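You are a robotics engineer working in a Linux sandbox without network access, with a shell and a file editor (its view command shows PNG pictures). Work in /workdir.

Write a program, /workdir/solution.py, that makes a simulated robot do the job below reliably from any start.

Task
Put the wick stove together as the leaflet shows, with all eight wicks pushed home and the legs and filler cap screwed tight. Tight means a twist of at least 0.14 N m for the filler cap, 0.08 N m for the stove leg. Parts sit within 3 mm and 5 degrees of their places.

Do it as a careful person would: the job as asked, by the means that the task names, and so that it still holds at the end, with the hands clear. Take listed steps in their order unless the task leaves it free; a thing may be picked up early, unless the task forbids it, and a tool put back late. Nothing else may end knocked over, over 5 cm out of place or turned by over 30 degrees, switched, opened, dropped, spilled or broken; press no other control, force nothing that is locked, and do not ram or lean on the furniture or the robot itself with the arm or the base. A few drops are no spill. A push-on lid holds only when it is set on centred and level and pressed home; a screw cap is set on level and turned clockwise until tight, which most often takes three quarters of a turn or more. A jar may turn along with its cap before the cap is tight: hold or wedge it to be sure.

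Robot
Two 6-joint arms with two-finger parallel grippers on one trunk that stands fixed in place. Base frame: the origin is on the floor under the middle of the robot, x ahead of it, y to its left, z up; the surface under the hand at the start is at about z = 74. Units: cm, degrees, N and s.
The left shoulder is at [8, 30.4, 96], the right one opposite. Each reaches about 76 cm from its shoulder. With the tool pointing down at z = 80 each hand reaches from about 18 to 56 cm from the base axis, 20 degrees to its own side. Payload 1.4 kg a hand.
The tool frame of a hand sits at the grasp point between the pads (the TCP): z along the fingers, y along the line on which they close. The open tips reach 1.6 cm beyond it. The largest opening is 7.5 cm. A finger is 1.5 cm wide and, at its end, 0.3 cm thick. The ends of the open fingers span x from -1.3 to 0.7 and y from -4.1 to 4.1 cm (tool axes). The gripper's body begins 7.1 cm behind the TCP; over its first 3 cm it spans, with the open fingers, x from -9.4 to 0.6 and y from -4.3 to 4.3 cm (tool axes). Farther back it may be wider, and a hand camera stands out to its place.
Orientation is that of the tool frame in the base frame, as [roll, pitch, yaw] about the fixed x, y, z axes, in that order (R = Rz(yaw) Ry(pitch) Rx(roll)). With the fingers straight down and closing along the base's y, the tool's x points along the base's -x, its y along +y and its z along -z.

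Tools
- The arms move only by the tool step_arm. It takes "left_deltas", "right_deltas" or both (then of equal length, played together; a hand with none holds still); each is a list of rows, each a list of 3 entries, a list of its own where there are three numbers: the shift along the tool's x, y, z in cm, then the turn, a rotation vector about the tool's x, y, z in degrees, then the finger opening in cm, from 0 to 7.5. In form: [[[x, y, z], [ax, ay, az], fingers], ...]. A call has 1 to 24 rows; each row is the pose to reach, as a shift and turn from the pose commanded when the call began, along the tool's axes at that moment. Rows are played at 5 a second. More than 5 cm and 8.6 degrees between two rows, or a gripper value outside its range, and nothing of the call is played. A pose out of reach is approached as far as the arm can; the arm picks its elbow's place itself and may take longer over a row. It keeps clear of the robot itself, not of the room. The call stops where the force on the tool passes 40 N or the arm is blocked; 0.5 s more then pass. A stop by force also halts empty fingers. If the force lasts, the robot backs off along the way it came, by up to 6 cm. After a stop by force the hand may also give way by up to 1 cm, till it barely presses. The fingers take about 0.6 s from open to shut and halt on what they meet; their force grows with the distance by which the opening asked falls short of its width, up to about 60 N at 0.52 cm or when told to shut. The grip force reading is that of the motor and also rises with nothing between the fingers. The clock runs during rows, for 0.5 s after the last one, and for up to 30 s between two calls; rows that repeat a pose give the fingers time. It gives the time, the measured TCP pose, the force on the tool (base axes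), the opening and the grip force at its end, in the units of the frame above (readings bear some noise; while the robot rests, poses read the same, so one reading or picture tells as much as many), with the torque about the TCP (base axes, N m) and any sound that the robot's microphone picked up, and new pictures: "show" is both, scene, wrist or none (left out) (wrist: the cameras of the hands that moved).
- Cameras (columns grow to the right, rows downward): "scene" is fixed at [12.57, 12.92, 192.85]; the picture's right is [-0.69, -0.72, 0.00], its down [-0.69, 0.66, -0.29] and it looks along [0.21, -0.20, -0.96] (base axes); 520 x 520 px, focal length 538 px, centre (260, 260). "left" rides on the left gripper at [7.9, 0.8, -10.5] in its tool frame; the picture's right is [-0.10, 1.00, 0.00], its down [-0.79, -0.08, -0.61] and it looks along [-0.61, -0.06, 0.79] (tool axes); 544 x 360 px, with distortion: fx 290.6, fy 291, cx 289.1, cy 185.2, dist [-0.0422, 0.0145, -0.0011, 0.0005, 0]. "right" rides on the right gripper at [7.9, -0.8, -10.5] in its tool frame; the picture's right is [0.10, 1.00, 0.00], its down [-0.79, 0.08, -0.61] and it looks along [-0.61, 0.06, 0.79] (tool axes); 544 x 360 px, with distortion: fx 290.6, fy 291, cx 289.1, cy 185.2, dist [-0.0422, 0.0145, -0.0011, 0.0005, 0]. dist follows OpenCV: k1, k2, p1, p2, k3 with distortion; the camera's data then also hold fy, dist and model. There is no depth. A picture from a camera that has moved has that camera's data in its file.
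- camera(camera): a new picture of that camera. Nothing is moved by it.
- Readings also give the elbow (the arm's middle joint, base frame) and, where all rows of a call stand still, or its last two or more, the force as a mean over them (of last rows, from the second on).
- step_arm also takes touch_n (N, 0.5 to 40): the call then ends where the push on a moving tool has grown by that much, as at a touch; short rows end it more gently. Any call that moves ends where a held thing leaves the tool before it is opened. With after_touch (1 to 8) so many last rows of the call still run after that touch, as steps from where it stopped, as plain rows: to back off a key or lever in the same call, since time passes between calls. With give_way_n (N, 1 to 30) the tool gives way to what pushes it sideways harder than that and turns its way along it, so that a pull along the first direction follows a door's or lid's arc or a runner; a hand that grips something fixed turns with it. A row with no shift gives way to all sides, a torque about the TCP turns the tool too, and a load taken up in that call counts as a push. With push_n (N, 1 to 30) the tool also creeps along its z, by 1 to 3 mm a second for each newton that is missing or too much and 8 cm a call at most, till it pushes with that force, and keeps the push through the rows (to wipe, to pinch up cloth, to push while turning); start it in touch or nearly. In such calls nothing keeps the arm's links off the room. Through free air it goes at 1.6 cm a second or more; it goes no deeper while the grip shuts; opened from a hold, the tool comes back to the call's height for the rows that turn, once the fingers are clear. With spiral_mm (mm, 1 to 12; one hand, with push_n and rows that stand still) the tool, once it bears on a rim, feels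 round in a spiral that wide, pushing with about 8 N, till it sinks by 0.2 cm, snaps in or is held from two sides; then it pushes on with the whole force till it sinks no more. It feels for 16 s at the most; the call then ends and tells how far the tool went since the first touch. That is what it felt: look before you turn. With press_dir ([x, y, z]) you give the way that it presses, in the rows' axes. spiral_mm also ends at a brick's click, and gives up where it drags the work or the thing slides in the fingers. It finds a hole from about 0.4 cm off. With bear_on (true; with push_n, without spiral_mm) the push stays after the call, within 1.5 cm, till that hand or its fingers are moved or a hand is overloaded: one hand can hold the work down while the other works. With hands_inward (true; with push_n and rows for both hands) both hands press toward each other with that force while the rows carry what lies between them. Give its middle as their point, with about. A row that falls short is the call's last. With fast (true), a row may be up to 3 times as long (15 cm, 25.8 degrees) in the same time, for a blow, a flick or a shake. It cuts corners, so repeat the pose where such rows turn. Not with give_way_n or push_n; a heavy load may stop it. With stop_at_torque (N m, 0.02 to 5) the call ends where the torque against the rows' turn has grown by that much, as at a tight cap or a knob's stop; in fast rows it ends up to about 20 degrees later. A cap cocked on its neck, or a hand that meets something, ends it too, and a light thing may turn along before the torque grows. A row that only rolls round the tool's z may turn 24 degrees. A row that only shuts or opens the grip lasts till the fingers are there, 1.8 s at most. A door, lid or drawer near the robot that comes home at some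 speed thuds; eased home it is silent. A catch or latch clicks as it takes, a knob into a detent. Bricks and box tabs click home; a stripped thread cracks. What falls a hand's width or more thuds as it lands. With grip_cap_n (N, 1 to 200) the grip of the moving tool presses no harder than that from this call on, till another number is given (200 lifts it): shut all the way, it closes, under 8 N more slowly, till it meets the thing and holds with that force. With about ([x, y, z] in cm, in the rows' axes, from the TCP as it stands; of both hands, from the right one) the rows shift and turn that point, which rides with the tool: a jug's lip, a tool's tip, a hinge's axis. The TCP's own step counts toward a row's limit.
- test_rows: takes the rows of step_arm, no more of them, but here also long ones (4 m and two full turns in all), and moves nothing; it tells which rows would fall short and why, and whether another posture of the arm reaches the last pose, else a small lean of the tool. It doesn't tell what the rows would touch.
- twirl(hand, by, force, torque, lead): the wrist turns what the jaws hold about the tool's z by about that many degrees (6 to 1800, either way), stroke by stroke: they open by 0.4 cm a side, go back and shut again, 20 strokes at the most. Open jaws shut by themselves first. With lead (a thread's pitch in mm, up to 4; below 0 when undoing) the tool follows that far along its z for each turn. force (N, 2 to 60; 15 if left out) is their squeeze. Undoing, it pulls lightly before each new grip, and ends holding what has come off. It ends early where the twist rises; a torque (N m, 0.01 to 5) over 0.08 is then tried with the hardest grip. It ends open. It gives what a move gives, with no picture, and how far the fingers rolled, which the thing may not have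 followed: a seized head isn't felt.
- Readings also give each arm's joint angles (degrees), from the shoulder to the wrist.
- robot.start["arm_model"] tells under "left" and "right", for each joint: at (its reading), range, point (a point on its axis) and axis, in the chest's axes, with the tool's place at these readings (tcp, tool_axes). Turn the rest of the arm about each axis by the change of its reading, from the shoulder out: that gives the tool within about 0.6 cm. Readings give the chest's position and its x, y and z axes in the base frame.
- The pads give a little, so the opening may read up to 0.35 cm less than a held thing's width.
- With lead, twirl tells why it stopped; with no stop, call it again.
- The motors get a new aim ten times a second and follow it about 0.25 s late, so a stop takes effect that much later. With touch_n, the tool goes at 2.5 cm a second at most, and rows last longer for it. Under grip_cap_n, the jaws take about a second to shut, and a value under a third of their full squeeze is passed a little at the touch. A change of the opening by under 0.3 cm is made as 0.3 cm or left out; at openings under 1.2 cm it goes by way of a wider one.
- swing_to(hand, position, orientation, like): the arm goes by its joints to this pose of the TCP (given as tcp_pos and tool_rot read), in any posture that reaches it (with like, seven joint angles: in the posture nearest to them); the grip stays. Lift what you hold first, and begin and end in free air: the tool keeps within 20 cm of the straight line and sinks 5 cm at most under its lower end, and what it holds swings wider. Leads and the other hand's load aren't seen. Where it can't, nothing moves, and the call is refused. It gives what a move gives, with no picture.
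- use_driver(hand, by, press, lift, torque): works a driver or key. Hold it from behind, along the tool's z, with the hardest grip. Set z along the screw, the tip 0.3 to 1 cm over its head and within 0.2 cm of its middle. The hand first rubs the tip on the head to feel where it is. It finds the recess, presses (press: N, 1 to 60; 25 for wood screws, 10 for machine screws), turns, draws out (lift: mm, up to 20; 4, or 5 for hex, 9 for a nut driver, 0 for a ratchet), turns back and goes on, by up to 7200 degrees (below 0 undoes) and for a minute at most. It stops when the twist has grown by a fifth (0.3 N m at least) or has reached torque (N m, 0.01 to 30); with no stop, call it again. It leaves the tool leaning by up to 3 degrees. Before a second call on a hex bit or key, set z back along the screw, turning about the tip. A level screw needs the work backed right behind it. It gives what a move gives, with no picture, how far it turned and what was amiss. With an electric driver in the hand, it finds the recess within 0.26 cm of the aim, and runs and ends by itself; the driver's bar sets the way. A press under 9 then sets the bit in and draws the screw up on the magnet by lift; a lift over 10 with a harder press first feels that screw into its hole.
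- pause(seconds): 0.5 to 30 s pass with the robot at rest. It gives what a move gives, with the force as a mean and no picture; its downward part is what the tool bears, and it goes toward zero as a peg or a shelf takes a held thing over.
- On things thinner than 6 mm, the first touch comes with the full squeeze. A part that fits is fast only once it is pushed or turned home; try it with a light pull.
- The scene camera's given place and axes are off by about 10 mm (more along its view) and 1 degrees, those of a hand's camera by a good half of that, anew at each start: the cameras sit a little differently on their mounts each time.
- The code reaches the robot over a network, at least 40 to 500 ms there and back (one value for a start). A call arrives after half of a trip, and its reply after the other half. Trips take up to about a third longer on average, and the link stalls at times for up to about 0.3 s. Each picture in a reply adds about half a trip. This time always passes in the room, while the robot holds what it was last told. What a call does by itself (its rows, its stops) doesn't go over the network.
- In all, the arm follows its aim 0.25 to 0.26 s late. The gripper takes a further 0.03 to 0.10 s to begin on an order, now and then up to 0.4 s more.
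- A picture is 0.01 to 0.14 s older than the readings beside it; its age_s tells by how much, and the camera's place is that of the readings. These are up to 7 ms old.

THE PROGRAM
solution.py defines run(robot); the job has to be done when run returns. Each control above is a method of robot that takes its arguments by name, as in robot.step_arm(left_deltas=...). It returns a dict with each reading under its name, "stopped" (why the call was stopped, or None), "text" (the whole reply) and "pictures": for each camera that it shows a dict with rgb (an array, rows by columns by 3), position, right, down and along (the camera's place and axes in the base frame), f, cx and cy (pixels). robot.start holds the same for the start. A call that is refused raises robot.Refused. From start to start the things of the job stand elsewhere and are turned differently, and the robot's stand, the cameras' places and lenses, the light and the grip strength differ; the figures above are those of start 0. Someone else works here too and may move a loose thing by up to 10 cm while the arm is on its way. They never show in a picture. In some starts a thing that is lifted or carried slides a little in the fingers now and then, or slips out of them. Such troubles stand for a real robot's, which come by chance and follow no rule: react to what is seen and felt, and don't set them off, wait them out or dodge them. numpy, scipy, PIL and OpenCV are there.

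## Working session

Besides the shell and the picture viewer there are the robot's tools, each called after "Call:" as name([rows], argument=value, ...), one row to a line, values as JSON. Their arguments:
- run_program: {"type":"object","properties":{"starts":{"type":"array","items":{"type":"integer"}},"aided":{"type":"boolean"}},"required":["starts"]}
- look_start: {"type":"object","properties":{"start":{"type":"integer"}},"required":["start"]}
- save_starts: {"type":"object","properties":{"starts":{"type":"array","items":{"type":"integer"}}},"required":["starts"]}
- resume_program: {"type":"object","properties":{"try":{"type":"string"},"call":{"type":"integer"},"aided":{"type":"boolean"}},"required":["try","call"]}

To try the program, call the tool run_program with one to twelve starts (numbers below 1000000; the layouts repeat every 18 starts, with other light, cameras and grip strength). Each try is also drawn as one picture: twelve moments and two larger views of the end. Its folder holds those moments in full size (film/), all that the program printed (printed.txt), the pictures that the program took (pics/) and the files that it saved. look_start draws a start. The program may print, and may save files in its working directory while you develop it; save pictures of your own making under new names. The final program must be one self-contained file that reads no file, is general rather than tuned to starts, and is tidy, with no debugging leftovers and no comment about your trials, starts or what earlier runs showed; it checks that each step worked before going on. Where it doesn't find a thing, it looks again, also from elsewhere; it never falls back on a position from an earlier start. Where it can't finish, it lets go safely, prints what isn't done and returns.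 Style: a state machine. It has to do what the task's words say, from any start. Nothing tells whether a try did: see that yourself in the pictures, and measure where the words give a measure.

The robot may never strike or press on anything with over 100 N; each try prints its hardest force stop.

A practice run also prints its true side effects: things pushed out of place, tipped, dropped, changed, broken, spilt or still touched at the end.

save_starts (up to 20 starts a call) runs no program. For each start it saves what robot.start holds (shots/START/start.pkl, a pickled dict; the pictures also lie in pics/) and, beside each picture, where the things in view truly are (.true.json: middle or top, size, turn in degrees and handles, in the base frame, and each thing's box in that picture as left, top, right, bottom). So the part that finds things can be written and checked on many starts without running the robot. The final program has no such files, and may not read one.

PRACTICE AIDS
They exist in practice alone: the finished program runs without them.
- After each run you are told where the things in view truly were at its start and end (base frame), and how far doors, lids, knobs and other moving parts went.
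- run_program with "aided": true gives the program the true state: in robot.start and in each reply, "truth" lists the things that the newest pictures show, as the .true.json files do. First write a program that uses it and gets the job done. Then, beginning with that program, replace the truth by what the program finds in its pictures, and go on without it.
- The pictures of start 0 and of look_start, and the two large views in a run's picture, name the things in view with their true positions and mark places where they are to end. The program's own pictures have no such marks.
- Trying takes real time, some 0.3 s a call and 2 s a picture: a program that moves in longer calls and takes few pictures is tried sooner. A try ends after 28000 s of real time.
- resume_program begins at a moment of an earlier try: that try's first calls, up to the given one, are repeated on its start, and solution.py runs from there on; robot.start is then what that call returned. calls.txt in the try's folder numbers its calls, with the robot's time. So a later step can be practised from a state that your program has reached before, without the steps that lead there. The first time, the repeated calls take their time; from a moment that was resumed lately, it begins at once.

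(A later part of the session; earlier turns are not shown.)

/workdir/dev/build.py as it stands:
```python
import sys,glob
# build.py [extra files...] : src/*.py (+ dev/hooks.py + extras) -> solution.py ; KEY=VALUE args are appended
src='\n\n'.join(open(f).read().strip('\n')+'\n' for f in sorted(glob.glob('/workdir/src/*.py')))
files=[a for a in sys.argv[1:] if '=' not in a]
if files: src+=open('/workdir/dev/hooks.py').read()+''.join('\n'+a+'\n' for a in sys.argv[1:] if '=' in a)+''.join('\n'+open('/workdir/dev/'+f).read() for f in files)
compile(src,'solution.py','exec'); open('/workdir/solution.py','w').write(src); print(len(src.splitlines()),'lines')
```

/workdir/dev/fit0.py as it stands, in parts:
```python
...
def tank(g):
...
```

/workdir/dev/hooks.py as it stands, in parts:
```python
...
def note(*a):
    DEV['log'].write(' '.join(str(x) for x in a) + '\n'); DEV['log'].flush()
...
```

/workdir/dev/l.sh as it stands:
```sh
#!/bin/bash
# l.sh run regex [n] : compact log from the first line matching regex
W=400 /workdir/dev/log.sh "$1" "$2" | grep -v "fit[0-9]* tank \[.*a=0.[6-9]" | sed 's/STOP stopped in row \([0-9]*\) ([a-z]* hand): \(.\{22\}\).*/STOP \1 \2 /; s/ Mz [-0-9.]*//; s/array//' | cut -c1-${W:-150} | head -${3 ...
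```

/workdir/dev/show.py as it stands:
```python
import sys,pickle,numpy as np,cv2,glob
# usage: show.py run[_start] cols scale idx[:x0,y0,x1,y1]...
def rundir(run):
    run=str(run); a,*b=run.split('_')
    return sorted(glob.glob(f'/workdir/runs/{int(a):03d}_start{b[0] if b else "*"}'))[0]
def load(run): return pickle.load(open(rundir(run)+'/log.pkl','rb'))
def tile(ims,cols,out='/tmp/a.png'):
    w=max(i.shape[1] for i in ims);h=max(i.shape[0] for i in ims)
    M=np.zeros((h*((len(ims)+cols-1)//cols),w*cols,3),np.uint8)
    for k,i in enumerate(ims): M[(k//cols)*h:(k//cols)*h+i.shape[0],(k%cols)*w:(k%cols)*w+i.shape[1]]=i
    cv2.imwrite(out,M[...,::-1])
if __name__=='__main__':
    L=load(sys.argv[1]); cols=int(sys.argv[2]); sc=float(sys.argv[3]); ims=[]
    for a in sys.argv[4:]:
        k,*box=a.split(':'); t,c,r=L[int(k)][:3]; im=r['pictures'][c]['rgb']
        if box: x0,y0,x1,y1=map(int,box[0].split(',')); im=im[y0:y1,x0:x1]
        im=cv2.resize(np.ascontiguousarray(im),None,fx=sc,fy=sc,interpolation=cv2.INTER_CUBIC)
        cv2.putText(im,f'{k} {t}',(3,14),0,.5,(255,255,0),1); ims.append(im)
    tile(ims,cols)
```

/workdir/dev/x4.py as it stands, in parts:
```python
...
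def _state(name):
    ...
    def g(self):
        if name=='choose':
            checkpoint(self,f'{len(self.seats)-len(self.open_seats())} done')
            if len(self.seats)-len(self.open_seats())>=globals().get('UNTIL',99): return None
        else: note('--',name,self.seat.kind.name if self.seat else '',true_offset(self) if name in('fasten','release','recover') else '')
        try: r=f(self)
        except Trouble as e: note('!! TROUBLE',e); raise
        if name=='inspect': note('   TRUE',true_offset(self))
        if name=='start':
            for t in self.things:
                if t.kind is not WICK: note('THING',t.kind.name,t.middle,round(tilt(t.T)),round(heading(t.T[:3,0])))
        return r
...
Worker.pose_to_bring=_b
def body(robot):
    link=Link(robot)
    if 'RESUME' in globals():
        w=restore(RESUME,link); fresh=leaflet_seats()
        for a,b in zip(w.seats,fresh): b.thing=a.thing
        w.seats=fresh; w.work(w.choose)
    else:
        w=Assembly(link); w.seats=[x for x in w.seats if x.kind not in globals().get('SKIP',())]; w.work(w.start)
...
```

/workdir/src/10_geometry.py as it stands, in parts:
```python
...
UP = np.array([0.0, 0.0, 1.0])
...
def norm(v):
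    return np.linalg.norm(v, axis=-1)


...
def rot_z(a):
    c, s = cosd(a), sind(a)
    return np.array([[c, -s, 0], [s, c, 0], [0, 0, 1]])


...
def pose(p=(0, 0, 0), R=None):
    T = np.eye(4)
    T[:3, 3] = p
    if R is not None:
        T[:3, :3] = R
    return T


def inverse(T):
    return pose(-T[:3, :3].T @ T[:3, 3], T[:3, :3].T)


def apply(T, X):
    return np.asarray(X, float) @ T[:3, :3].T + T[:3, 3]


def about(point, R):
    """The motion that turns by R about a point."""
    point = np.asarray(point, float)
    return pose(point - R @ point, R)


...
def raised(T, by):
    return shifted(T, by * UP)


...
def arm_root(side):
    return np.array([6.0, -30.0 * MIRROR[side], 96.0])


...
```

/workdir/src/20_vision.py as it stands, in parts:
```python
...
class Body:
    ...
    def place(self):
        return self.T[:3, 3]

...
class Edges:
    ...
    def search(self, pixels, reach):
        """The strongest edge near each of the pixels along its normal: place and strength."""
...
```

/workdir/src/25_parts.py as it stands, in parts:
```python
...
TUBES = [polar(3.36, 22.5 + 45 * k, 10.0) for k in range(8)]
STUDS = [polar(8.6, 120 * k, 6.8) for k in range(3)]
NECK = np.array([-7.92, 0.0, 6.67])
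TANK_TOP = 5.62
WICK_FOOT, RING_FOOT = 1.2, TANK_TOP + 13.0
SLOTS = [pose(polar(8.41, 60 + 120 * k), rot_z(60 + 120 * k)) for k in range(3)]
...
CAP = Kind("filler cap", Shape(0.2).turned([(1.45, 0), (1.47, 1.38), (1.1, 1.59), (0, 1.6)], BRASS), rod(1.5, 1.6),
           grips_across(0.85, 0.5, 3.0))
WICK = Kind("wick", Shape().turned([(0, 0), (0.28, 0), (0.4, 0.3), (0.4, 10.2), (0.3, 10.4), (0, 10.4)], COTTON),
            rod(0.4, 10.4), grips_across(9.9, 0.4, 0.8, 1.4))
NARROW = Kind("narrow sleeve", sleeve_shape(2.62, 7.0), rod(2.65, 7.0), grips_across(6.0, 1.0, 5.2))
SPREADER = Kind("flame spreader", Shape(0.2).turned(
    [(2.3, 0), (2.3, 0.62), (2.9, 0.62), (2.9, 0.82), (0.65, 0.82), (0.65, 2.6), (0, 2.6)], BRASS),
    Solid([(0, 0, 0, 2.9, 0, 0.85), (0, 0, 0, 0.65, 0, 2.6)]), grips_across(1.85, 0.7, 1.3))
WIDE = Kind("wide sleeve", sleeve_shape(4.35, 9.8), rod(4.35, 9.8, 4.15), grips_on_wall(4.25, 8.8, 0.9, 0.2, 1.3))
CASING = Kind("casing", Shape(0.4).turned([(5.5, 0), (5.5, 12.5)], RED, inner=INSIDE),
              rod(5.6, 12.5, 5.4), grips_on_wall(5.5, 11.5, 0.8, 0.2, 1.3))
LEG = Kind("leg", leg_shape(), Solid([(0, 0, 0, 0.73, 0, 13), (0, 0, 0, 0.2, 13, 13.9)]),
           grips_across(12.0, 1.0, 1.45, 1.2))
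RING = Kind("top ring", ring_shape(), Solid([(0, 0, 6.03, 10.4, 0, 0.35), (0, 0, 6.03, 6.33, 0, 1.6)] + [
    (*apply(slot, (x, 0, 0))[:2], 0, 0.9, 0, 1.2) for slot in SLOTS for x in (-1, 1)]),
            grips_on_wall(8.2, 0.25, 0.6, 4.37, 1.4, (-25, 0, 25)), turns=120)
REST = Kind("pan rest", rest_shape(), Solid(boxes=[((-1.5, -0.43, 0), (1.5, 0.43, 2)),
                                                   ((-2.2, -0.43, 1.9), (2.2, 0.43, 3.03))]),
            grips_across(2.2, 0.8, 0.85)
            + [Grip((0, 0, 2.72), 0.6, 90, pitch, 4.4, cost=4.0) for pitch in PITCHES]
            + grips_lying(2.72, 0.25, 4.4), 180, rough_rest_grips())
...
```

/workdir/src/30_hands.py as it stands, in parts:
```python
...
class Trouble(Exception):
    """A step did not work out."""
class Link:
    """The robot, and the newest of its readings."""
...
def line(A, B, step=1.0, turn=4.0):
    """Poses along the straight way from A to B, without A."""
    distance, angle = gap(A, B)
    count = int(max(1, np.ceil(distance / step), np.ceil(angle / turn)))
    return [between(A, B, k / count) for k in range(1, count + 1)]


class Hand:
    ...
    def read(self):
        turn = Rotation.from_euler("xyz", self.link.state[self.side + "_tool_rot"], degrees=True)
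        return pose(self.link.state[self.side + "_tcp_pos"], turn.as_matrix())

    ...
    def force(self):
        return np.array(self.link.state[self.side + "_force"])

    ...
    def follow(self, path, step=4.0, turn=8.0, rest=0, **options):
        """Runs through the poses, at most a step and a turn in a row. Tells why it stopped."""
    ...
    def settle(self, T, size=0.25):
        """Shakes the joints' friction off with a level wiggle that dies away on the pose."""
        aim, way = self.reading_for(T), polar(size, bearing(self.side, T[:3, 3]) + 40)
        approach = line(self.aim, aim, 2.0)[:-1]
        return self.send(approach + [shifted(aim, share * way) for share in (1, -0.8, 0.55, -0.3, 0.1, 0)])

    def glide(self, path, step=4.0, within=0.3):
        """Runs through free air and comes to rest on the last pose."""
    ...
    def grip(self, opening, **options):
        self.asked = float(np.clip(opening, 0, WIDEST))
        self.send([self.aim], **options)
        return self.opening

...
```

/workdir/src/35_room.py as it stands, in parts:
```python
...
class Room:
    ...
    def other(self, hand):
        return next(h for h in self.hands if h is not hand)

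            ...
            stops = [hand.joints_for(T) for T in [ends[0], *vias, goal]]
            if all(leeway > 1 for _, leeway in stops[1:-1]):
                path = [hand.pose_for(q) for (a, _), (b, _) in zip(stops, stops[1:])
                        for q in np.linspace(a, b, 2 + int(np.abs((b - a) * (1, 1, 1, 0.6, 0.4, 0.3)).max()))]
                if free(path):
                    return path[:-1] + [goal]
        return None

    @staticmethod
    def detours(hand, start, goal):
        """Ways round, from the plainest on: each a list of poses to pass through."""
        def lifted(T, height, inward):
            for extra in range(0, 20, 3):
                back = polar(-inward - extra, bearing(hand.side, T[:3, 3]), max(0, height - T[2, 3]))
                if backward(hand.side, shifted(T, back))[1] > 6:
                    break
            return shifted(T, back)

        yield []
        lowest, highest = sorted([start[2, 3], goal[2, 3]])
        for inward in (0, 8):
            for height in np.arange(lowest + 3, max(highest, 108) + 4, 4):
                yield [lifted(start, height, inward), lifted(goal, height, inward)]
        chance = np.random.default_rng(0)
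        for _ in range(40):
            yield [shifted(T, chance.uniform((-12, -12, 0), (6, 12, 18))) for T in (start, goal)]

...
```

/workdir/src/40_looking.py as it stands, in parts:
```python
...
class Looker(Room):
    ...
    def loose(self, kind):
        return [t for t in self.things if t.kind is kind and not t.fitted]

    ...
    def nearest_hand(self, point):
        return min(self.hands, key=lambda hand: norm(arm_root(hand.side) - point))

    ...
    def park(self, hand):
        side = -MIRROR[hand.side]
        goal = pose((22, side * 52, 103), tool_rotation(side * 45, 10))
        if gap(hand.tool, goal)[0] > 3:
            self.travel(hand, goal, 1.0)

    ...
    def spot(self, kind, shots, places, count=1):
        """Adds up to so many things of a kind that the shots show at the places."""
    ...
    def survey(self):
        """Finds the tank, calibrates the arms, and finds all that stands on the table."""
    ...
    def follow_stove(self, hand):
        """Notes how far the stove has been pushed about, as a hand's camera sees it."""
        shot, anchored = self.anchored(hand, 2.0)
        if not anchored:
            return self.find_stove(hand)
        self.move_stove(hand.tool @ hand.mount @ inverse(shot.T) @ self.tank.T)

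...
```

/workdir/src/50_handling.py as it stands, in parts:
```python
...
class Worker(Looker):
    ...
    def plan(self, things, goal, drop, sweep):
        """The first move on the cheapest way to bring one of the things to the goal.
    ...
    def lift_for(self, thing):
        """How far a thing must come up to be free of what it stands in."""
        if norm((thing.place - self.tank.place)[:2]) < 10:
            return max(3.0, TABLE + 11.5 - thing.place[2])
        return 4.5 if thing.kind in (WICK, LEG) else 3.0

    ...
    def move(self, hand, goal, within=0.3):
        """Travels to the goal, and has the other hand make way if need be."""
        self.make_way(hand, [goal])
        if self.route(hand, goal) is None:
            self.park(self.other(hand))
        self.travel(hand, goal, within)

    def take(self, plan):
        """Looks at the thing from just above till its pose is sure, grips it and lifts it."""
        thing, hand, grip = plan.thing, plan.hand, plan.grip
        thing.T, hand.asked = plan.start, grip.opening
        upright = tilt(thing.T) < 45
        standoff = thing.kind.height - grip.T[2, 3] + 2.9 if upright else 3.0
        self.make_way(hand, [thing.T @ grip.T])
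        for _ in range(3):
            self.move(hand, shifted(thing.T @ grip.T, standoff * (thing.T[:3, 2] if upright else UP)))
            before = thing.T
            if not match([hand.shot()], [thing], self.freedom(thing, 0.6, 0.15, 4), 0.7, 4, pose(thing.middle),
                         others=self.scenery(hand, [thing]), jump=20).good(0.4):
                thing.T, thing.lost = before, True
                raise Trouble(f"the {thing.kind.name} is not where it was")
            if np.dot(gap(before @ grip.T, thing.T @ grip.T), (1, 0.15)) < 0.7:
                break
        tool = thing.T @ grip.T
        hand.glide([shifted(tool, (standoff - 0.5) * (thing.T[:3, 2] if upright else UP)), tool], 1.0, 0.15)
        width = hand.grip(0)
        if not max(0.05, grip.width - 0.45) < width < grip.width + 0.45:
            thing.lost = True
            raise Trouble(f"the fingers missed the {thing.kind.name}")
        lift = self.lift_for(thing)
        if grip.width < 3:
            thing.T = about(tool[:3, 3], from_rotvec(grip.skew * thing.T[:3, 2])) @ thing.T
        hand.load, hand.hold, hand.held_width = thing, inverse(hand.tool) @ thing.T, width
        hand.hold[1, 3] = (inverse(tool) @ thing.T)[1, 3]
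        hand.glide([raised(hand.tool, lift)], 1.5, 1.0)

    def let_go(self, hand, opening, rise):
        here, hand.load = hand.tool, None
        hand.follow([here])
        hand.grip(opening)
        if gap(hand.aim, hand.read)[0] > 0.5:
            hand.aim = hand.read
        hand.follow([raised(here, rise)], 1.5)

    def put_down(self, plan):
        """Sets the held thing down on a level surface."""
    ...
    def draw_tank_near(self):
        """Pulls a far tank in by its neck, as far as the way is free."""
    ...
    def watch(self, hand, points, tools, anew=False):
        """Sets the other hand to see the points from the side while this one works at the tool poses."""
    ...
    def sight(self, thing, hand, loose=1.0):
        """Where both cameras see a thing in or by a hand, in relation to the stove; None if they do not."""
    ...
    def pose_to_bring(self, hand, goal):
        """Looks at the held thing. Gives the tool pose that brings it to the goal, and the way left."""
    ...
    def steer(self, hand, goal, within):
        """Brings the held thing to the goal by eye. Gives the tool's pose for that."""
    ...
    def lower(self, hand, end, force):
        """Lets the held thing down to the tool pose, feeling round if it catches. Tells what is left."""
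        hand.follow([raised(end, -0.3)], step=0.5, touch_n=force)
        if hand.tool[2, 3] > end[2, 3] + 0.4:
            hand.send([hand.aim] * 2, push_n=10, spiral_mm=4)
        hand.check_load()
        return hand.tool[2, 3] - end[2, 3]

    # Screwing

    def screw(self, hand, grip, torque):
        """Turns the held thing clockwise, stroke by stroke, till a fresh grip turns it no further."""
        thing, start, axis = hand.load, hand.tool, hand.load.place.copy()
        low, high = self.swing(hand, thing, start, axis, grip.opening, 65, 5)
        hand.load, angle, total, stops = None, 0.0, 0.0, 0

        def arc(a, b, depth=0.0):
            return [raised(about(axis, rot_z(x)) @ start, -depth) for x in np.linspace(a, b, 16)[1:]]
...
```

```bash
cd /workdir && python3 - <<'EOF'
import re
p='src/25_parts.py'; s=open(p).read()
s=s.replace("WICK_FOOT, RING_FOOT = 1.2, TANK_TOP + 13.0","WICK_FOOT, RING_FOOT = 2.0, TANK_TOP + 13.0")
open(p,'w').write(s)

p='src/50_handling.py'; s=open(p).read()
s=s.replace('''    def take(self, plan):
        """Looks at the thing from just above till its pose is sure, grips it and lifts it."""''','''    def grasp(self, plan):
        """Looks at the thing from just above till its pose is sure, and grips it."""''')
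s=s.replace('''                thing.T, thing.lost = before, True
                raise Trouble(f"the {thing.kind.name} is not where it was")''','''                thing.T, thing.lost = before, True
                self.blanks.append((thing.kind, thing.place))
                raise Trouble(f"the {thing.kind.name} is not where it was")''')
s=s.replace('''        lift = self.lift_for(thing)
        if grip.width < 3:''','''        if grip.width < 3:''')
s=s.replace('''        hand.glide([raised(hand.tool, lift)], 1.5, 1.0)

''','''
    def take(self, plan):
        self.grasp(plan)
        plan.hand.glide([raised(plan.hand.tool, self.lift_for(plan.thing))], 1.5, 1.0)

''')
s=s.replace('''    # Screwing
''','''    @staticmethod
    def push_home(hand, depth):
        """Works the held thing down a tube, with a wiggle against binding. Tells what is left of the depth."""
        end = raised(hand.tool, -depth)
        for T in line(hand.tool, raised(end, -0.8), 1.2):
            if hand.settle(T, 0.3) or hand.force[2] > 24:
                break
        return hand.tool[2, 3] - end[2, 3]

    # Screwing
''')
open(p,'w').write(s)
EOF
cat > src/60_assembly.py <<'EOF'
# ---------------------------------------------------------------------------------------------
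# The assembly, as a state machine
# ---------------------------------------------------------------------------------------------

PATIENCE = 7  # how often things may go wrong on the way to one seat


class Seat:
    """A part's place on the tank, and the way into it as heights above that place.

    entry: clear of the stove. hover: just above the first tight spot. set_on: not yet pushed or screwed.
    """

    def __init__(self, kind, T, hover, entry=None, set_on=0.0, torque=0.0):
        self.kind, self.T, self.hover, self.entry = kind, T, hover, entry or hover + 1.5
        self.set_on, self.torque, self.thing = set_on, torque, None


def leaflet_seats():
    """All seats, in the order of the leaflet."""
    def at(point, z):
        return pose((point[0], point[1], z))

    return ([Seat(CAP, at(NECK, TANK_TOP), 1.6, set_on=0.48, torque=0.25)]
            + [Seat(WICK, at(tube, WICK_FOOT), 8.5, set_on=6.5) for tube in TUBES]
            + [Seat(NARROW, pose(7.4 * UP), 5.5), Seat(SPREADER, pose(13.7 * UP), 1.2),
               Seat(WIDE, pose(6.4 * UP), 6.5, 11.5), Seat(CASING, pose(5.55 * UP), 1.3, 12.3)]
            + [Seat(LEG, at(stud, TANK_TOP), 1.7, set_on=0.33, torque=0.15) for stud in STUDS]
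            + [Seat(RING, pose(RING_FOOT * UP), 1.4)]
            + [Seat(REST, raised(slot, RING_FOOT + 0.33), 1.4) for slot in SLOTS])


class Assembly(Worker):
    """Each state is a method that returns the next state, or raises Trouble."""

    def __init__(self, link):
        super().__init__(link)
        self.seats, self.seat, self.job, self.troubles = leaflet_seats(), None, None, 0

    def open_seats(self):
        return [seat for seat in self.seats if seat.thing is None]

    def goal(self, height=0.0):
        """The pose of the part in hand, a height above its seat."""
        return raised(self.tank.T @ self.job.in_tank, height)

    def start(self):
        self.survey()
        return self.arrange

    def arrange(self):
        self.draw_tank_near()
        return self.choose

    def choose(self):
        """Takes the next seat of the leaflet; of several alike, the farthest."""
        self.job, self.troubles = None, 0
        if not self.open_seats():
            return self.finish
        alike = [seat for seat in self.open_seats() if seat.kind is self.open_seats()[0].kind]
        source = np.mean([t.place for t in self.loose(alike[0].kind)] or [self.tank.place], 0)
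        shoulder = arm_root(self.nearest_hand(source).side)
        self.seat = max(alike, key=lambda seat: norm(apply(self.tank.T, seat.T[:3, 3]) - shoulder))
        return self.fetch

    def fetch(self):
        seat = self.seat
        if not self.loose(seat.kind):
            self.search(seat.kind, self.tank.place)
        things = sorted(self.loose(seat.kind), key=lambda thing: norm(thing.place - self.tank.place))[:3]
        self.job = self.plan(things, self.tank.T @ seat.T, seat.entry, 120 * bool(seat.torque))
        self.job.in_tank = inverse(self.tank.T) @ self.job.goal
        self.take(self.job)
        return self.carry if self.job.direct else self.stop_over

    def stop_over(self):
        self.put_down(self.job)
        return self.fetch

    def carry(self):
        seat, hand = self.seat, self.job.hand
        tools = [self.goal(height) @ inverse(hand.hold) for height in (seat.hover, seat.entry + 2, 0)]
        if seat.torque:
            tools += [about(self.goal()[:3, 3], rot_z(a)) @ tools[-1] for a in (-65, -30, 30, 65)]
        hull = apply(self.goal(seat.hover), seat.kind.hull)
        self.move(hand, self.goal(seat.entry) @ inverse(hand.hold))
        self.watch(hand, np.vstack([hull[::1 + len(hull) // 12], apply(self.tank.T, TUBES)]), tools, self.troubles > 1)
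        return self.insert

    def insert(self):
        seat, hand = self.seat, self.job.hand
        if seat.entry > seat.hover + 3:
            tool = self.steer(hand, self.goal(seat.entry), 0.6)
            hand.glide([raised(tool, seat.hover - seat.entry)], 1.0)
        tool = self.steer(hand, self.goal(seat.hover), 0.2)
        short = self.lower(hand, raised(tool, seat.set_on - seat.hover), 16)
        aside, height, _ = self.pose_to_bring(hand, self.goal(seat.set_on))[1]
        if short > 0.4 or aside > 0.45 or height > 0.5:
            raise Trouble(f"the {seat.kind.name} does not go in")
        self.job.depth = seat.set_on + height
        return self.fasten if seat.torque else self.press if seat.set_on else self.release

    def press(self):
        self.job.depth = max(0, self.push_home(self.job.hand, self.job.depth))
        return self.release

    def fasten(self):
        self.screw(self.job.hand, self.job.grip, self.seat.torque)
        self.job.depth = 0
        return self.release

    def release(self):
        job = self.job
        self.let_go(job.hand, job.grip.opening, job.thing.kind.height - job.grip.T[2, 3] + 3.2)
        job.thing.T = self.goal()
        return self.inspect

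    def inspect(self):
        """Makes sure that the part sits where it belongs."""
        seat, job, thing = self.seat, self.job, self.job.thing
        self.follow_stove(self.other(job.hand))
        thing.T = self.goal(job.depth)
        seen = self.sight(thing, job.hand)
        if seen is None:
            thing.lost = True
            raise Trouble(f"the {seat.kind.name} is not on its seat")
        aside, height, angle = offset(seat.kind, seen, self.goal())
        if max(aside, abs(height)) > 0.3 or angle > 4:
            thing.T, job.depth = seen, height
            raise Trouble(f"the {seat.kind.name} does not sit right")
        thing.T, thing.fitted, seat.thing = self.goal(), True, thing
        return self.choose

    def recover(self):
        """Gets the hands free of what went wrong, finds what was lost, and takes the step up again."""
        job = self.job
        if self.seat is None:
            return self.choose if self.tank and self.boards else self.start
        if job and job.hand.load:
            if not job.direct:
                return self.stop_over
            job.hand.follow([raised(job.hand.tool, max(0, self.goal(self.seat.entry)[2, 3] - job.thing.place[2]))], 1.0)
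            return self.carry
        if job:
            self.let_go(job.hand, job.grip.opening, 4.0)
        for thing in [t for t in self.things if t.lost]:
            self.things.remove(thing)
            self.search(thing.kind, thing.place)
        return self.fetch

    def finish(self):
        for hand in self.hands:
            self.park(hand)

    def work(self, state):
        while state:
            try:
                state = state()
            except Trouble as trouble:
                print(trouble)
                self.troubles += 1
                state = self.recover if self.troubles < PATIENCE else None


def run(robot):
    assembly = Assembly(Link(robot))
    assembly.work(assembly.start)
EOF
python3 - <<'EOF'
p='/workdir/dev/x4.py'; s=open(p).read()
s=s.replace('''def body(robot):''','''_offset=offset
def offset(*a):
    r=_offset(*a)
    if sys._getframe(1).f_code.co_name=='inspect': note('   INSPECT',np.array(r))
    return r
def body(robot):''')
s=s.replace("if name in('fasten','release','recover')","if name in('fasten','press','release','recover')")
open(p,'w').write(s)
EOF
python3 dev/build.py x4.py && cat dev/log.sh
```

```text
2205 lines
#!/bin/bash
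# log.sh run[_start] [from-line-regex]
d=$(python3 -c "import sys; sys.path.insert(0,'/workdir/dev'); from show import rundir; print(rundir('$1'))")
if [ -z "$2" ]; then cat $d/log.txt; else sed -n "/$2/,\$p" $d/log.txt; fi | cut -c1-${W:-230}
```

```bash
cd /workdir && python3 dev/build.py x4.py 'SKIP=[CAP,WICK]'
```

```text
2207 lines
```

Call:
run_program(starts=[0,1,5,6], aided=true)

```text
start 0: the program ran to its end; ended at 434 s after 233 calls; force stops 0; side effects: stove leg a is still touched; picture: runs/021_start0/film.png
truly, at the start (base frame, cm): stove tank middle [42.3, 2.2, 79.0], turned -92.0 degrees; cotton wick middle [25.5, -13.7, 80.2], turned -90.0 degrees; cotton wick middle [25.5, -17.2, 80.2], turned -90.0 degrees; cotton wick middle [25.5, -20.7, 80.2], turned -90.0 degrees; cotton wick middle [25.5, -24.2, 80.2], turned -90.0 degrees; cotton wick middle [25.5, -27.7, 80.2], turned -90.0 degrees; cotton wick middle [25.5, -31.2, 80.2], turned -90.0 degrees; cotton wick middle [25.5, -34.7, 80.2], turned -90.0 degrees; cotton wick middle [25.5, -38.2, 80.2], turned -90.0 degrees; narrow pierced sleeve middle [23.5, -0.7, 77.5], turned 111.0 degrees; flame spreader middle [34.5, -24.0, 76.3], turned -90.0 degrees; wide pierced sleeve middle [46.6, -20.2, 79.9], turned -171.0 degrees; burner casing middle [53.5, -41.6, 80.9], turned -56.0 degrees; top ring middle [43.0, 27.7, 77.0], turned -93.0 degrees; pan rest middle [21.0, -20.2, 75.5], turned -42.0 degrees; pan rest middle [21.3, -38.6, 75.5], turned -71.0 degrees
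truly, at the end (base frame, cm): stove tank middle [42.2, 2.6, 80.7], turned -92.0 degrees; cotton wick middle [25.5, -13.8, 80.2], turned -90.0 degrees; cotton wick middle [25.5, -17.3, 80.2], turned -90.0 degrees; cotton wick middle [25.5, -20.8, 80.2], turned -90.0 degrees; cotton wick middle [25.5, -24.3, 80.2], turned -90.0 degrees; cotton wick middle [25.5, -27.8, 80.2], turned -90.0 degrees; cotton wick middle [25.5, -31.3, 80.2], turned -90.0 degrees; cotton wick middle [25.5, -34.8, 80.2], turned -90.0 degrees; cotton wick middle [25.5, -38.3, 80.2], turned -90.0 degrees; flame spreader middle [40.6, 3.3, 90.6], turned -120.0 degrees; wide pierced sleeve middle [41.2, 3.1, 86.9], turned -142.0 degrees; burner casing middle [41.2, 3.1, 87.4], turned -6.0 degrees; top ring middle [43.0, 27.7, 77.0], turned -93.0 degrees; pan rest middle [21.0, -20.2, 75.5], turned -42.0 degrees; pan rest middle [21.3, -38.6, 75.5], turned -71.0 degrees; pan rest middle [31.1, -45.3, 75.5], turned -103.0 degrees
the fingers lost the leg
the left arm was held up
the left hand has no free way
the left hand has no free way
the left hand has no free way
the left hand has no free way
the left hand has no free way

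start 1: the program ran to its end; ended at 801 s after 511 calls; force stops 0; side effects: stove leg a is still touched; picture: runs/021_start1/film.png
truly, at the start (base frame, cm): stove tank middle [47.5, 8.9, 79.0], turned -85.0 degrees; cotton wick middle [35.5, -8.7, 80.2], turned -90.0 degrees; cotton wick middle [35.5, -12.2, 80.2], turned -90.0 degrees; cotton wick middle [35.5, -15.7, 80.2], turned -90.0 degrees; cotton wick middle [35.5, -19.2, 80.2], turned -90.0 degrees; cotton wick middle [35.5, -22.7, 80.2], turned -90.0 degrees; cotton wick middle [35.5, -26.2, 80.2], turned -90.0 degrees; cotton wick middle [35.5, -29.7, 80.2], turned -90.0 degrees; cotton wick middle [35.5, -33.2, 80.2], turned -90.0 degrees; narrow pierced sleeve middle [44.5, -10.0, 78.5], turned -90.0 degrees; flame spreader middle [44.5, -19.0, 76.3], turned -90.0 degrees; wide pierced sleeve middle [55.4, -11.3, 79.9], turned 148.0 degrees; burner casing middle [62.9, -35.1, 80.9], turned -132.0 degrees; top ring middle [54.5, 35.5, 77.0], turned -90.0 degrees; pan rest middle [62.4, -0.6, 75.5], turned 69.0 degrees; pan rest middle [61.7, -21.4, 76.5], turned 19.0 degrees
truly, at the end (base frame, cm): stove tank middle [47.9, 7.9, 80.6], turned -95.0 degrees; cotton wick middle [35.5, -8.7, 80.2], turned -90.0 degrees; cotton wick middle [35.5, -12.2, 80.2], turned -90.0 degrees; cotton wick middle [35.5, -15.7, 80.2], turned -90.0 degrees; cotton wick middle [35.5, -19.2, 80.2], turned -90.0 degrees; cotton wick middle [35.5, -22.7, 80.2], turned -90.0 degrees; cotton wick middle [35.5, -26.2, 80.2], turned -90.0 degrees; cotton wick middle [35.5, -33.2, 80.2], turned -90.0 degrees; narrow pierced sleeve middle [48.5, 8.6, 86.5], turned -80.0 degrees; flame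 spreader middle [48.9, 9.0, 90.5], turned -52.0 degrees; wide pierced sleeve middle [48.5, 8.7, 86.9], turned 149.0 degrees; burner casing middle [48.4, 8.6, 87.3], turned -142.0 degrees; top ring middle [54.5, 35.5, 77.0], turned -90.0 degrees; pan rest middle [62.4, -0.6, 75.5], turned 69.0 degrees; pan rest middle [61.7, -21.4, 76.5], turned 19.0 degrees; pan rest middle [35.4, -38.5, 75.5], turned 44.0 degrees
the narrow sleeve does not sit right
the narrow sleeve does not go in
the leg does not go in
the leg does not go in
the leg does not go in
the leg does not go in
the leg does not sit right
the stove is not where it was
the stove is not where it was
the stove is not where it was
the stove is not where it was
the stove is not where it was
the stove is not where it was

start 5: the program ran to its end; ended at 620 s after 337 calls; force stops 0; side effects: stove leg b is still touched; picture: runs/021_start5/film.png
truly, at the start (base frame, cm): stove tank middle [40.9, 19.4, 79.0], turned -87.0 degrees; cotton wick middle [30.5, 1.3, 80.2], turned -90.0 degrees; cotton wick middle [30.5, -2.2, 80.2], turned -90.0 degrees; cotton wick middle [30.5, -5.7, 80.2], turned -90.0 degrees; cotton wick middle [30.5, -9.2, 80.2], turned -90.0 degrees; cotton wick middle [30.5, -12.7, 80.2], turned -90.0 degrees; cotton wick middle [30.5, -16.2, 80.2], turned -90.0 degrees; cotton wick middle [30.5, -19.7, 80.2], turned -90.0 degrees; cotton wick middle [30.5, -23.2, 80.2], turned -90.0 degrees; narrow pierced sleeve middle [37.1, 3.4, 78.5], turned -72.0 degrees; flame spreader middle [39.5, -9.0, 76.3], turned -90.0 degrees; wide pierced sleeve middle [50.7, -6.8, 79.9], turned -8.0 degrees; burner casing middle [57.5, -23.1, 81.1], turned 178.0 degrees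; top ring middle [49.5, 45.5, 77.0], turned -90.0 degrees; pan rest middle [26.1, -7.7, 75.5], turned -30.0 degrees; pan rest middle [60.4, -10.5, 76.5], turned -29.0 degrees
truly, at the end (base frame, cm): stove tank middle [41.0, 19.5, 79.0], turned -88.0 degrees; cotton wick middle [30.5, 1.3, 80.2], turned -90.0 degrees; cotton wick middle [30.5, -2.2, 80.2], turned -90.0 degrees; cotton wick middle [30.5, -5.7, 80.2], turned -90.0 degrees; cotton wick middle [30.5, -9.2, 80.2], turned -90.0 degrees; cotton wick middle [30.5, -12.7, 80.2], turned -90.0 degrees; cotton wick middle [30.5, -16.2, 80.2], turned -90.0 degrees; cotton wick middle [30.5, -19.7, 80.2], turned -90.0 degrees; cotton wick middle [30.5, -23.2, 80.2], turned -90.0 degrees; narrow pierced sleeve middle [41.1, 19.5, 84.9], turned -55.0 degrees; flame spreader middle [41.2, 19.5, 89.0], turned -29.0 degrees; wide pierced sleeve middle [41.1, 19.5, 85.3], turned 10.0 degrees; burner casing middle [41.1, 19.4, 85.7], turned -129.0 degrees; top ring middle [49.5, 45.5, 77.0], turned -90.0 degrees; pan rest middle [26.1, -7.7, 75.5], turned -30.0 degrees; pan rest middle [60.4, -10.5, 76.5], turned -29.0 degrees
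the leg does not sit right
the left hand has no free way
the left hand has no free way
the left hand has no free way
the left hand has no free way
the left hand has no free way
the left hand has no free way

start 6: the program ran to its end; ended at 741 s after 426 calls; force stops 0; side effects: stove leg a is still touched; stove leg b is still touched; picture: runs/021_start6/film.png
truly, at the start (base frame, cm): stove tank middle [45.9, 8.7, 79.0], turned -82.0 degrees; cotton wick middle [35.5, -8.7, 80.2], turned -90.0 degrees; cotton wick middle [35.5, -12.2, 80.2], turned -90.0 degrees; cotton wick middle [35.5, -15.7, 80.2], turned -90.0 degrees; cotton wick middle [35.5, -19.2, 80.2], turned -90.0 degrees; cotton wick middle [35.5, -22.7, 80.2], turned -90.0 degrees; cotton wick middle [35.5, -26.2, 80.2], turned -90.0 degrees; cotton wick middle [35.5, -29.7, 80.2], turned -90.0 degrees; cotton wick middle [35.5, -33.2, 80.2], turned -90.0 degrees; narrow pierced sleeve middle [53.5, -7.5, 78.5], turned -177.0 degrees; flame spreader middle [44.5, -19.0, 76.3], turned -90.0 degrees; wide pierced sleeve middle [55.7, -18.1, 79.9], turned 9.0 degrees; burner casing middle [62.3, -35.2, 81.0], turned 36.0 degrees; top ring middle [53.0, 35.6, 77.0], turned -90.0 degrees; pan rest middle [49.3, -37.8, 75.5], turned 67.0 degrees; pan rest middle [31.7, -32.3, 75.5], turned -114.0 degrees
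truly, at the end (base frame, cm): stove tank middle [45.5, 9.7, 79.0], turned -76.0 degrees; cotton wick middle [35.5, -8.7, 80.2], turned -90.0 degrees; cotton wick middle [35.5, -12.2, 80.2], turned -90.0 degrees; cotton wick middle [35.5, -15.7, 80.2], turned -90.0 degrees; cotton wick middle [35.5, -19.2, 80.2], turned -90.0 degrees; cotton wick middle [35.5, -22.7, 80.2], turned -90.0 degrees; cotton wick middle [35.5, -26.2, 80.2], turned -90.0 degrees; cotton wick middle [35.5, -29.7, 80.2], turned -90.0 degrees; cotton wick middle [35.5, -33.2, 80.2], turned -90.0 degrees; narrow pierced sleeve middle [45.6, 9.7, 84.9], turned -164.0 degrees; flame spreader middle [45.6, 9.7, 89.0], turned -31.0 degrees; wide pierced sleeve middle [45.6, 9.8, 85.3], turned -18.0 degrees; burner casing middle [45.6, 9.8, 85.7], turned 106.0 degrees; top ring middle [53.0, 35.6, 77.0], turned -90.0 degrees; pan rest middle [31.7, -32.3, 75.5], turned -114.0 degrees; pan rest middle [30.1, -10.3, 75.5], turned -124.0 degrees
the flame spreader does not sit right
the wide sleeve does not sit right
the left hand has no free way
the leg does not go in
the leg does not go in
the leg does not go in
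the leg does not go in
the leg does not go in
the fingers lost the leg
the leg does not go in
```

```bash
cd /workdir && W=130 dev/l.sh 21_0 "-- fetch leg" 70
```

```text
-- fetch leg 
   PLAN leg [25.12 37.8  75.  ] 1s left 30 1.45 4.1 
#171 t322 l 8x 24.7cm 24d > 24.87,37.63,91.36 F 1,2,-0 o 2.63  
   fit105 leg [172] a=0.70 n=105 d=-0.41,0.42,0.54 r=0.2,0.0,0.0
#173 t324 l 2x 0.8cm 0d > 24.40,38.07,91.90 F 0,-0,-2 o 2.63  
   fit106 leg [174] a=0.82 n=105 d=-0.36,0.21,0.26 r=0.3,-0.1,-0.0
#175 t327 l 6x 3.9cm 0d > 23.95,38.11,88.05 F -1,0,2 o 2.63  
#176 t328 l 1x 0.0cm 0d > 23.96,38.15,88.03 F 1,0,-0 o 1.45  
#177 t330 l 5x 4.5cm 0d > 23.96,38.16,92.43 F 0,0,-3 o 1.45  
-- carry leg 
#178 t334 r 18x 53.2cm 63d > 21.08,-51.13,101.97 F 1,-2,2 o 1.45  
#179 t340 l 21x 45.6cm 17d > 50.86,1.60,95.87 F 1,0,-1 o 1.45  
#180 t344 r 15x 40.7cm 102d > 36.15,-13.35,104.26 F -4,-2,-4 o 7.46  
-- insert leg 
   fit109 leg [181, 182] a=0.74 n=174 d=0.59,-0.32,-0.34 r=-0.8,-1.7,0.0
   OFF [1.27 0.81 0.75]
#183 t347 l 3x 1.6cm 1d > 49.94,2.51,94.67 F 9,-5,2 o 1.45  
#184 t349 l 6x 0.0cm 0d > 49.96,2.52,94.70 F 5,-3,1 o 1.45  
#185 t351 l 6x 0.4cm 0d > 50.21,2.49,95.12 F -4,2,-2 o 1.45  
   fit110 tank [186] a=0.58 n=96 d=-0.25,0.53,-0.15 r=-0.1,-0.5,0.0
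   fit112 leg [186, 187] a=0.74 n=160 d=0.10,-0.02,-0.11 r=0.5,0.5,0.0
   OFF [0.15 0.26 0.78]
#188 t355 l 6x 0.2cm 1d > 50.23,2.50,94.93 F 3,-2,2 o 1.45  
#189 t357 l 4x 1.7cm 0d touch_=16 > 50.20,2.54,93.39 F 1,-1,1 o 1.45  
   fit113 tank [190] a=0.49 n=125 d=-0.34,0.13,-0.37 r=0.5,0.4,-0.0
   fit115 leg [191] a=0.71 n=108 d=0.36,-0.59,-0.01 r=-0.5,1.1,-0.0
   OFF [ 0.06 -0.17  0.85]
-- fasten leg 
#192 t361 l 8x 1.5cm 50d > 51.19,2.94,93.36 F -13,5,-4 o 1.45  
#193 t362 l 1x 0.0cm 0d > 51.42,2.94,93.28 F 6,-4,1 o 2.65  
#194 t365 l 5x 2.7cm 105d fast=True > 49.87,0.93,93.81 F -10,9,-3 o 2.65  
#195 t366 l 1x 0.0cm 0d > 49.67,1.21,93.79 F -6,5,-0 o 1.39  
#196 t368 l 6x 2.7cm 105d stop_a=0.15 fast=True > 51.06,3.14,93.62 F -14,5,1 o 1.39  
#197 t370 l 1x 0.0cm 0d > 51.53,3.02,93.66 F 5,-3,0 o 2.69  
#198 t372 l 5x 2.7cm 105d fast=True > 49.93,1.06,93.78 F -10,7,-3 o 2.69  
#199 t373 l 1x 0.0cm 0d > 49.76,1.28,93.76 F 3,-2,3 o 1.42  
#200 t375 l 6x 2.7cm 105d stop_a=0.15 fast=True > 51.09,3.10,93.60 F -10,2,-0 o 1.43  
#201 t377 l 1x 0.0cm 0d > 51.53,2.97,93.73 F 3,-1,1 o 2.63  
#202 t378 l 5x 2.7cm 105d fast=True > 49.83,1.12,93.72 F -8,8,-4 o 2.63  
#203 t380 l 1x 0.0cm 0d > 49.72,1.24,93.66 F -9,8,0 o 1.42  
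#204 t382 l 6x 2.7cm 105d stop_a=0.15 fast=True > 51.09,3.07,93.53 F -13,5,0 o 1.41  
#205 t383 l 1x 0.0cm 0d > 51.50,2.94,93.64 F -1,-0,-1 o 2.61  
#206 t385 l 5x 2.7cm 105d fast=True > 49.88,0.96,93.84 F 9,-7,2 o 2.61  
#207 t386 l 1x 0.0cm 0d > 49.70,1.21,93.74 F 1,-1,0 o 1.41  
#208 t389 l 6x 2.7cm 105d stop_a=0.15 fast=True > 51.07,3.13,93.54 F -13,4,0 o 1.41  
#209 t391 l 1x 0.0cm 0d > 51.57,3.01,93.70 F -5,2,-2 o 2.61  
#210 t392 l 5x 2.7cm 105d fast=True > 49.89,1.01,93.79 F -7,7,-2 o 2.61  
#211 t394 l 1x 0.0cm 0d > 49.81,1.25,93.77 F -2,2,0 o 1.43  
#212 t396 l 6x 2.7cm 105d stop_a=0.15 fast=True > 51.09,3.01,93.63 F -10,3,0 o 1.43  
#213 t397 l 1x 0.0cm 0d > 51.46,2.95,93.79 F -8,4,-3 o 2.63  
#214 t399 l 5x 2.7cm 105d fast=True > 49.85,1.02,93.80 F 7,-6,2 o 2.63  
#215 t401 l 1x 0.0cm 0d > 49.29,0.98,93.62 F -6,2,-1 o 0.0  
!! TROUBLE the fingers lost the leg
-- recover leg 
#216 t402 l 1x 0.4cm 1d > 49.35,0.94,93.87 F -8,8,-2 o 0.0  
#217 t404 l 1x 0.0cm 0d > 49.41,0.90,93.99 F -1,1,0 o 2.6  
#218 t405 l 3x 4.0cm 0d > 49.32,1.07,96.71 F -0,1,0 o 2.6  
-- fetch leg 
   PLAN leg [51.98  2.5  79.78] 1s left 40 1.45 3.4 
#219 t409 l 10x 2.2cm 55d > 51.20,1.98,96.00 F 2,-1,2 o 2.6  
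#220 t411 l 6x 1.0cm 1d > 51.23,1.83,97.05 F -2,1,-2 o 2.6  
   fit116 leg [221] a=0.70 n=77 d=-1.05,0.60,-0.10 r=-0.1,0.0,0.0
#222 t413 l 2x 1.2cm 0d > 50.22,2.49,96.84 F 8,-5,2 o 2.6  
   fit117 leg [223] a=0.65 n=77 d=0.14,-0.02,-0.03 r=0.0,-0.0,0.0
#224 t416 l 6x 4.2cm 0d > 50.35,2.51,92.94 F 0,-0,1 o 2.6  
#225 t418 l 6x 0.0cm 0d > 50.32,2.41,92.66 F -3,3,-0 o 2.6  
#226 t420 l 1x 0.0cm 0d > 50.33,2.28,92.66 F -4,3,-0 o 1.48  
#227 t422 l 5x 5.9cm 1d > 47.98,3.97,96.16 F -5,2,-16 o 1.48  
!! TROUBLE the left arm was held up
-- recover leg 
```

View /workdir/runs/021_start0/film.png

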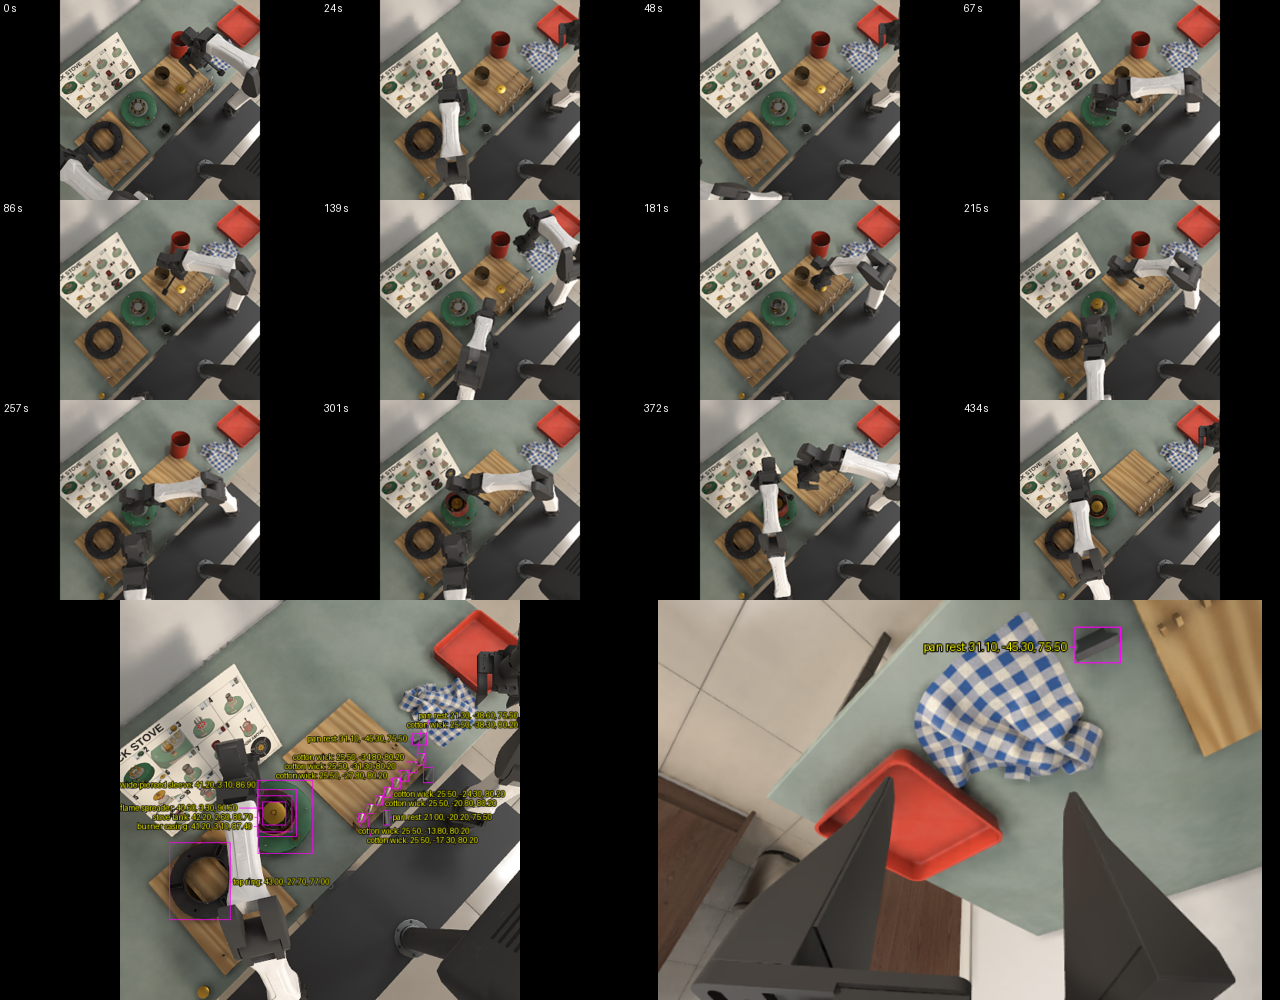

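```bash
cd /workdir && grep real runs/021_start*/log.txt | grep -v checkp; cat dev/fits.py; rm -f /tmp/a.png; python3 dev/fits.py 21_0 3 3 130x150 105 106 109 112
```

```text
runs/021_start0/log.txt:real 658 s
runs/021_start1/log.txt:real 1410 s
runs/021_start5/log.txt:real 943 s
runs/021_start6/log.txt:real 1155 s
# fits.py run cols scale WxH idx... : draws logged fits -> /tmp/a.png
exec(open('/workdir/dev/lib.py').read())
from show import rundir
def shapes():
    d={('kind',k.name):k.shape for k in globals().values() if isinstance(k,Kind) and k.shape}
    d.update({('finger',s):f for s,f in FINGER_SHAPES.items()}); d['palm',0]=PALM
    d.update({('sketch',k.name+str(i)):x.shape for k,L in SKETCHES.items() for i,x in enumerate(L) if x.shape is not k.shape}); return d
def picture(run,call):
    F=sorted(glob.glob(rundir(run)+'/pics/*.png'),key=lambda f:int(os.path.basename(f).split('_')[0])); f=F[call[2]-NP[run]][:-4]
    p=json.load(open(f+'.json')); p['rgb']=cv2.imread(f+'.png')[...,::-1]; return p
def unpack(run,F):
    SH=shapes(); B=lambda L:[Body(SH[n],T.copy()) for n,T in L if n in SH]; shots=[]
    for call,T,fing in F['shots']:
        s=Shot(picture(run,call),T,()); s.fingers=[(SH[n],t) for n,t in fing]; s.call=call; shots.append(s)
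    return shots,B(F['before']),B(F['after']),B(F['k']['others'])
NP={}
def fits(run):
    F,NP[run]=pickle.load(open(rundir(run)+'/fits.pkl','rb')); return F
if __name__=='__main__':
    run=sys.argv[1]; FS=fits(run); ims=[]; box=tuple(map(int,sys.argv[4].split('x')))
    for a in sys.argv[5:]:
        F=FS[int(a.rstrip('b'))]; shots,b0,b1,oth=unpack(run,F)
        for s in shots: ims.append(draw(s,b0 if a[-1]=='b' else b1,oth,sc=float(sys.argv[3]),box=box,gamma=.8,label=f"{a} #{s.call[0]} {F['agreement']:.2f}"))
    tile(ims,int(sys.argv[2]))
```

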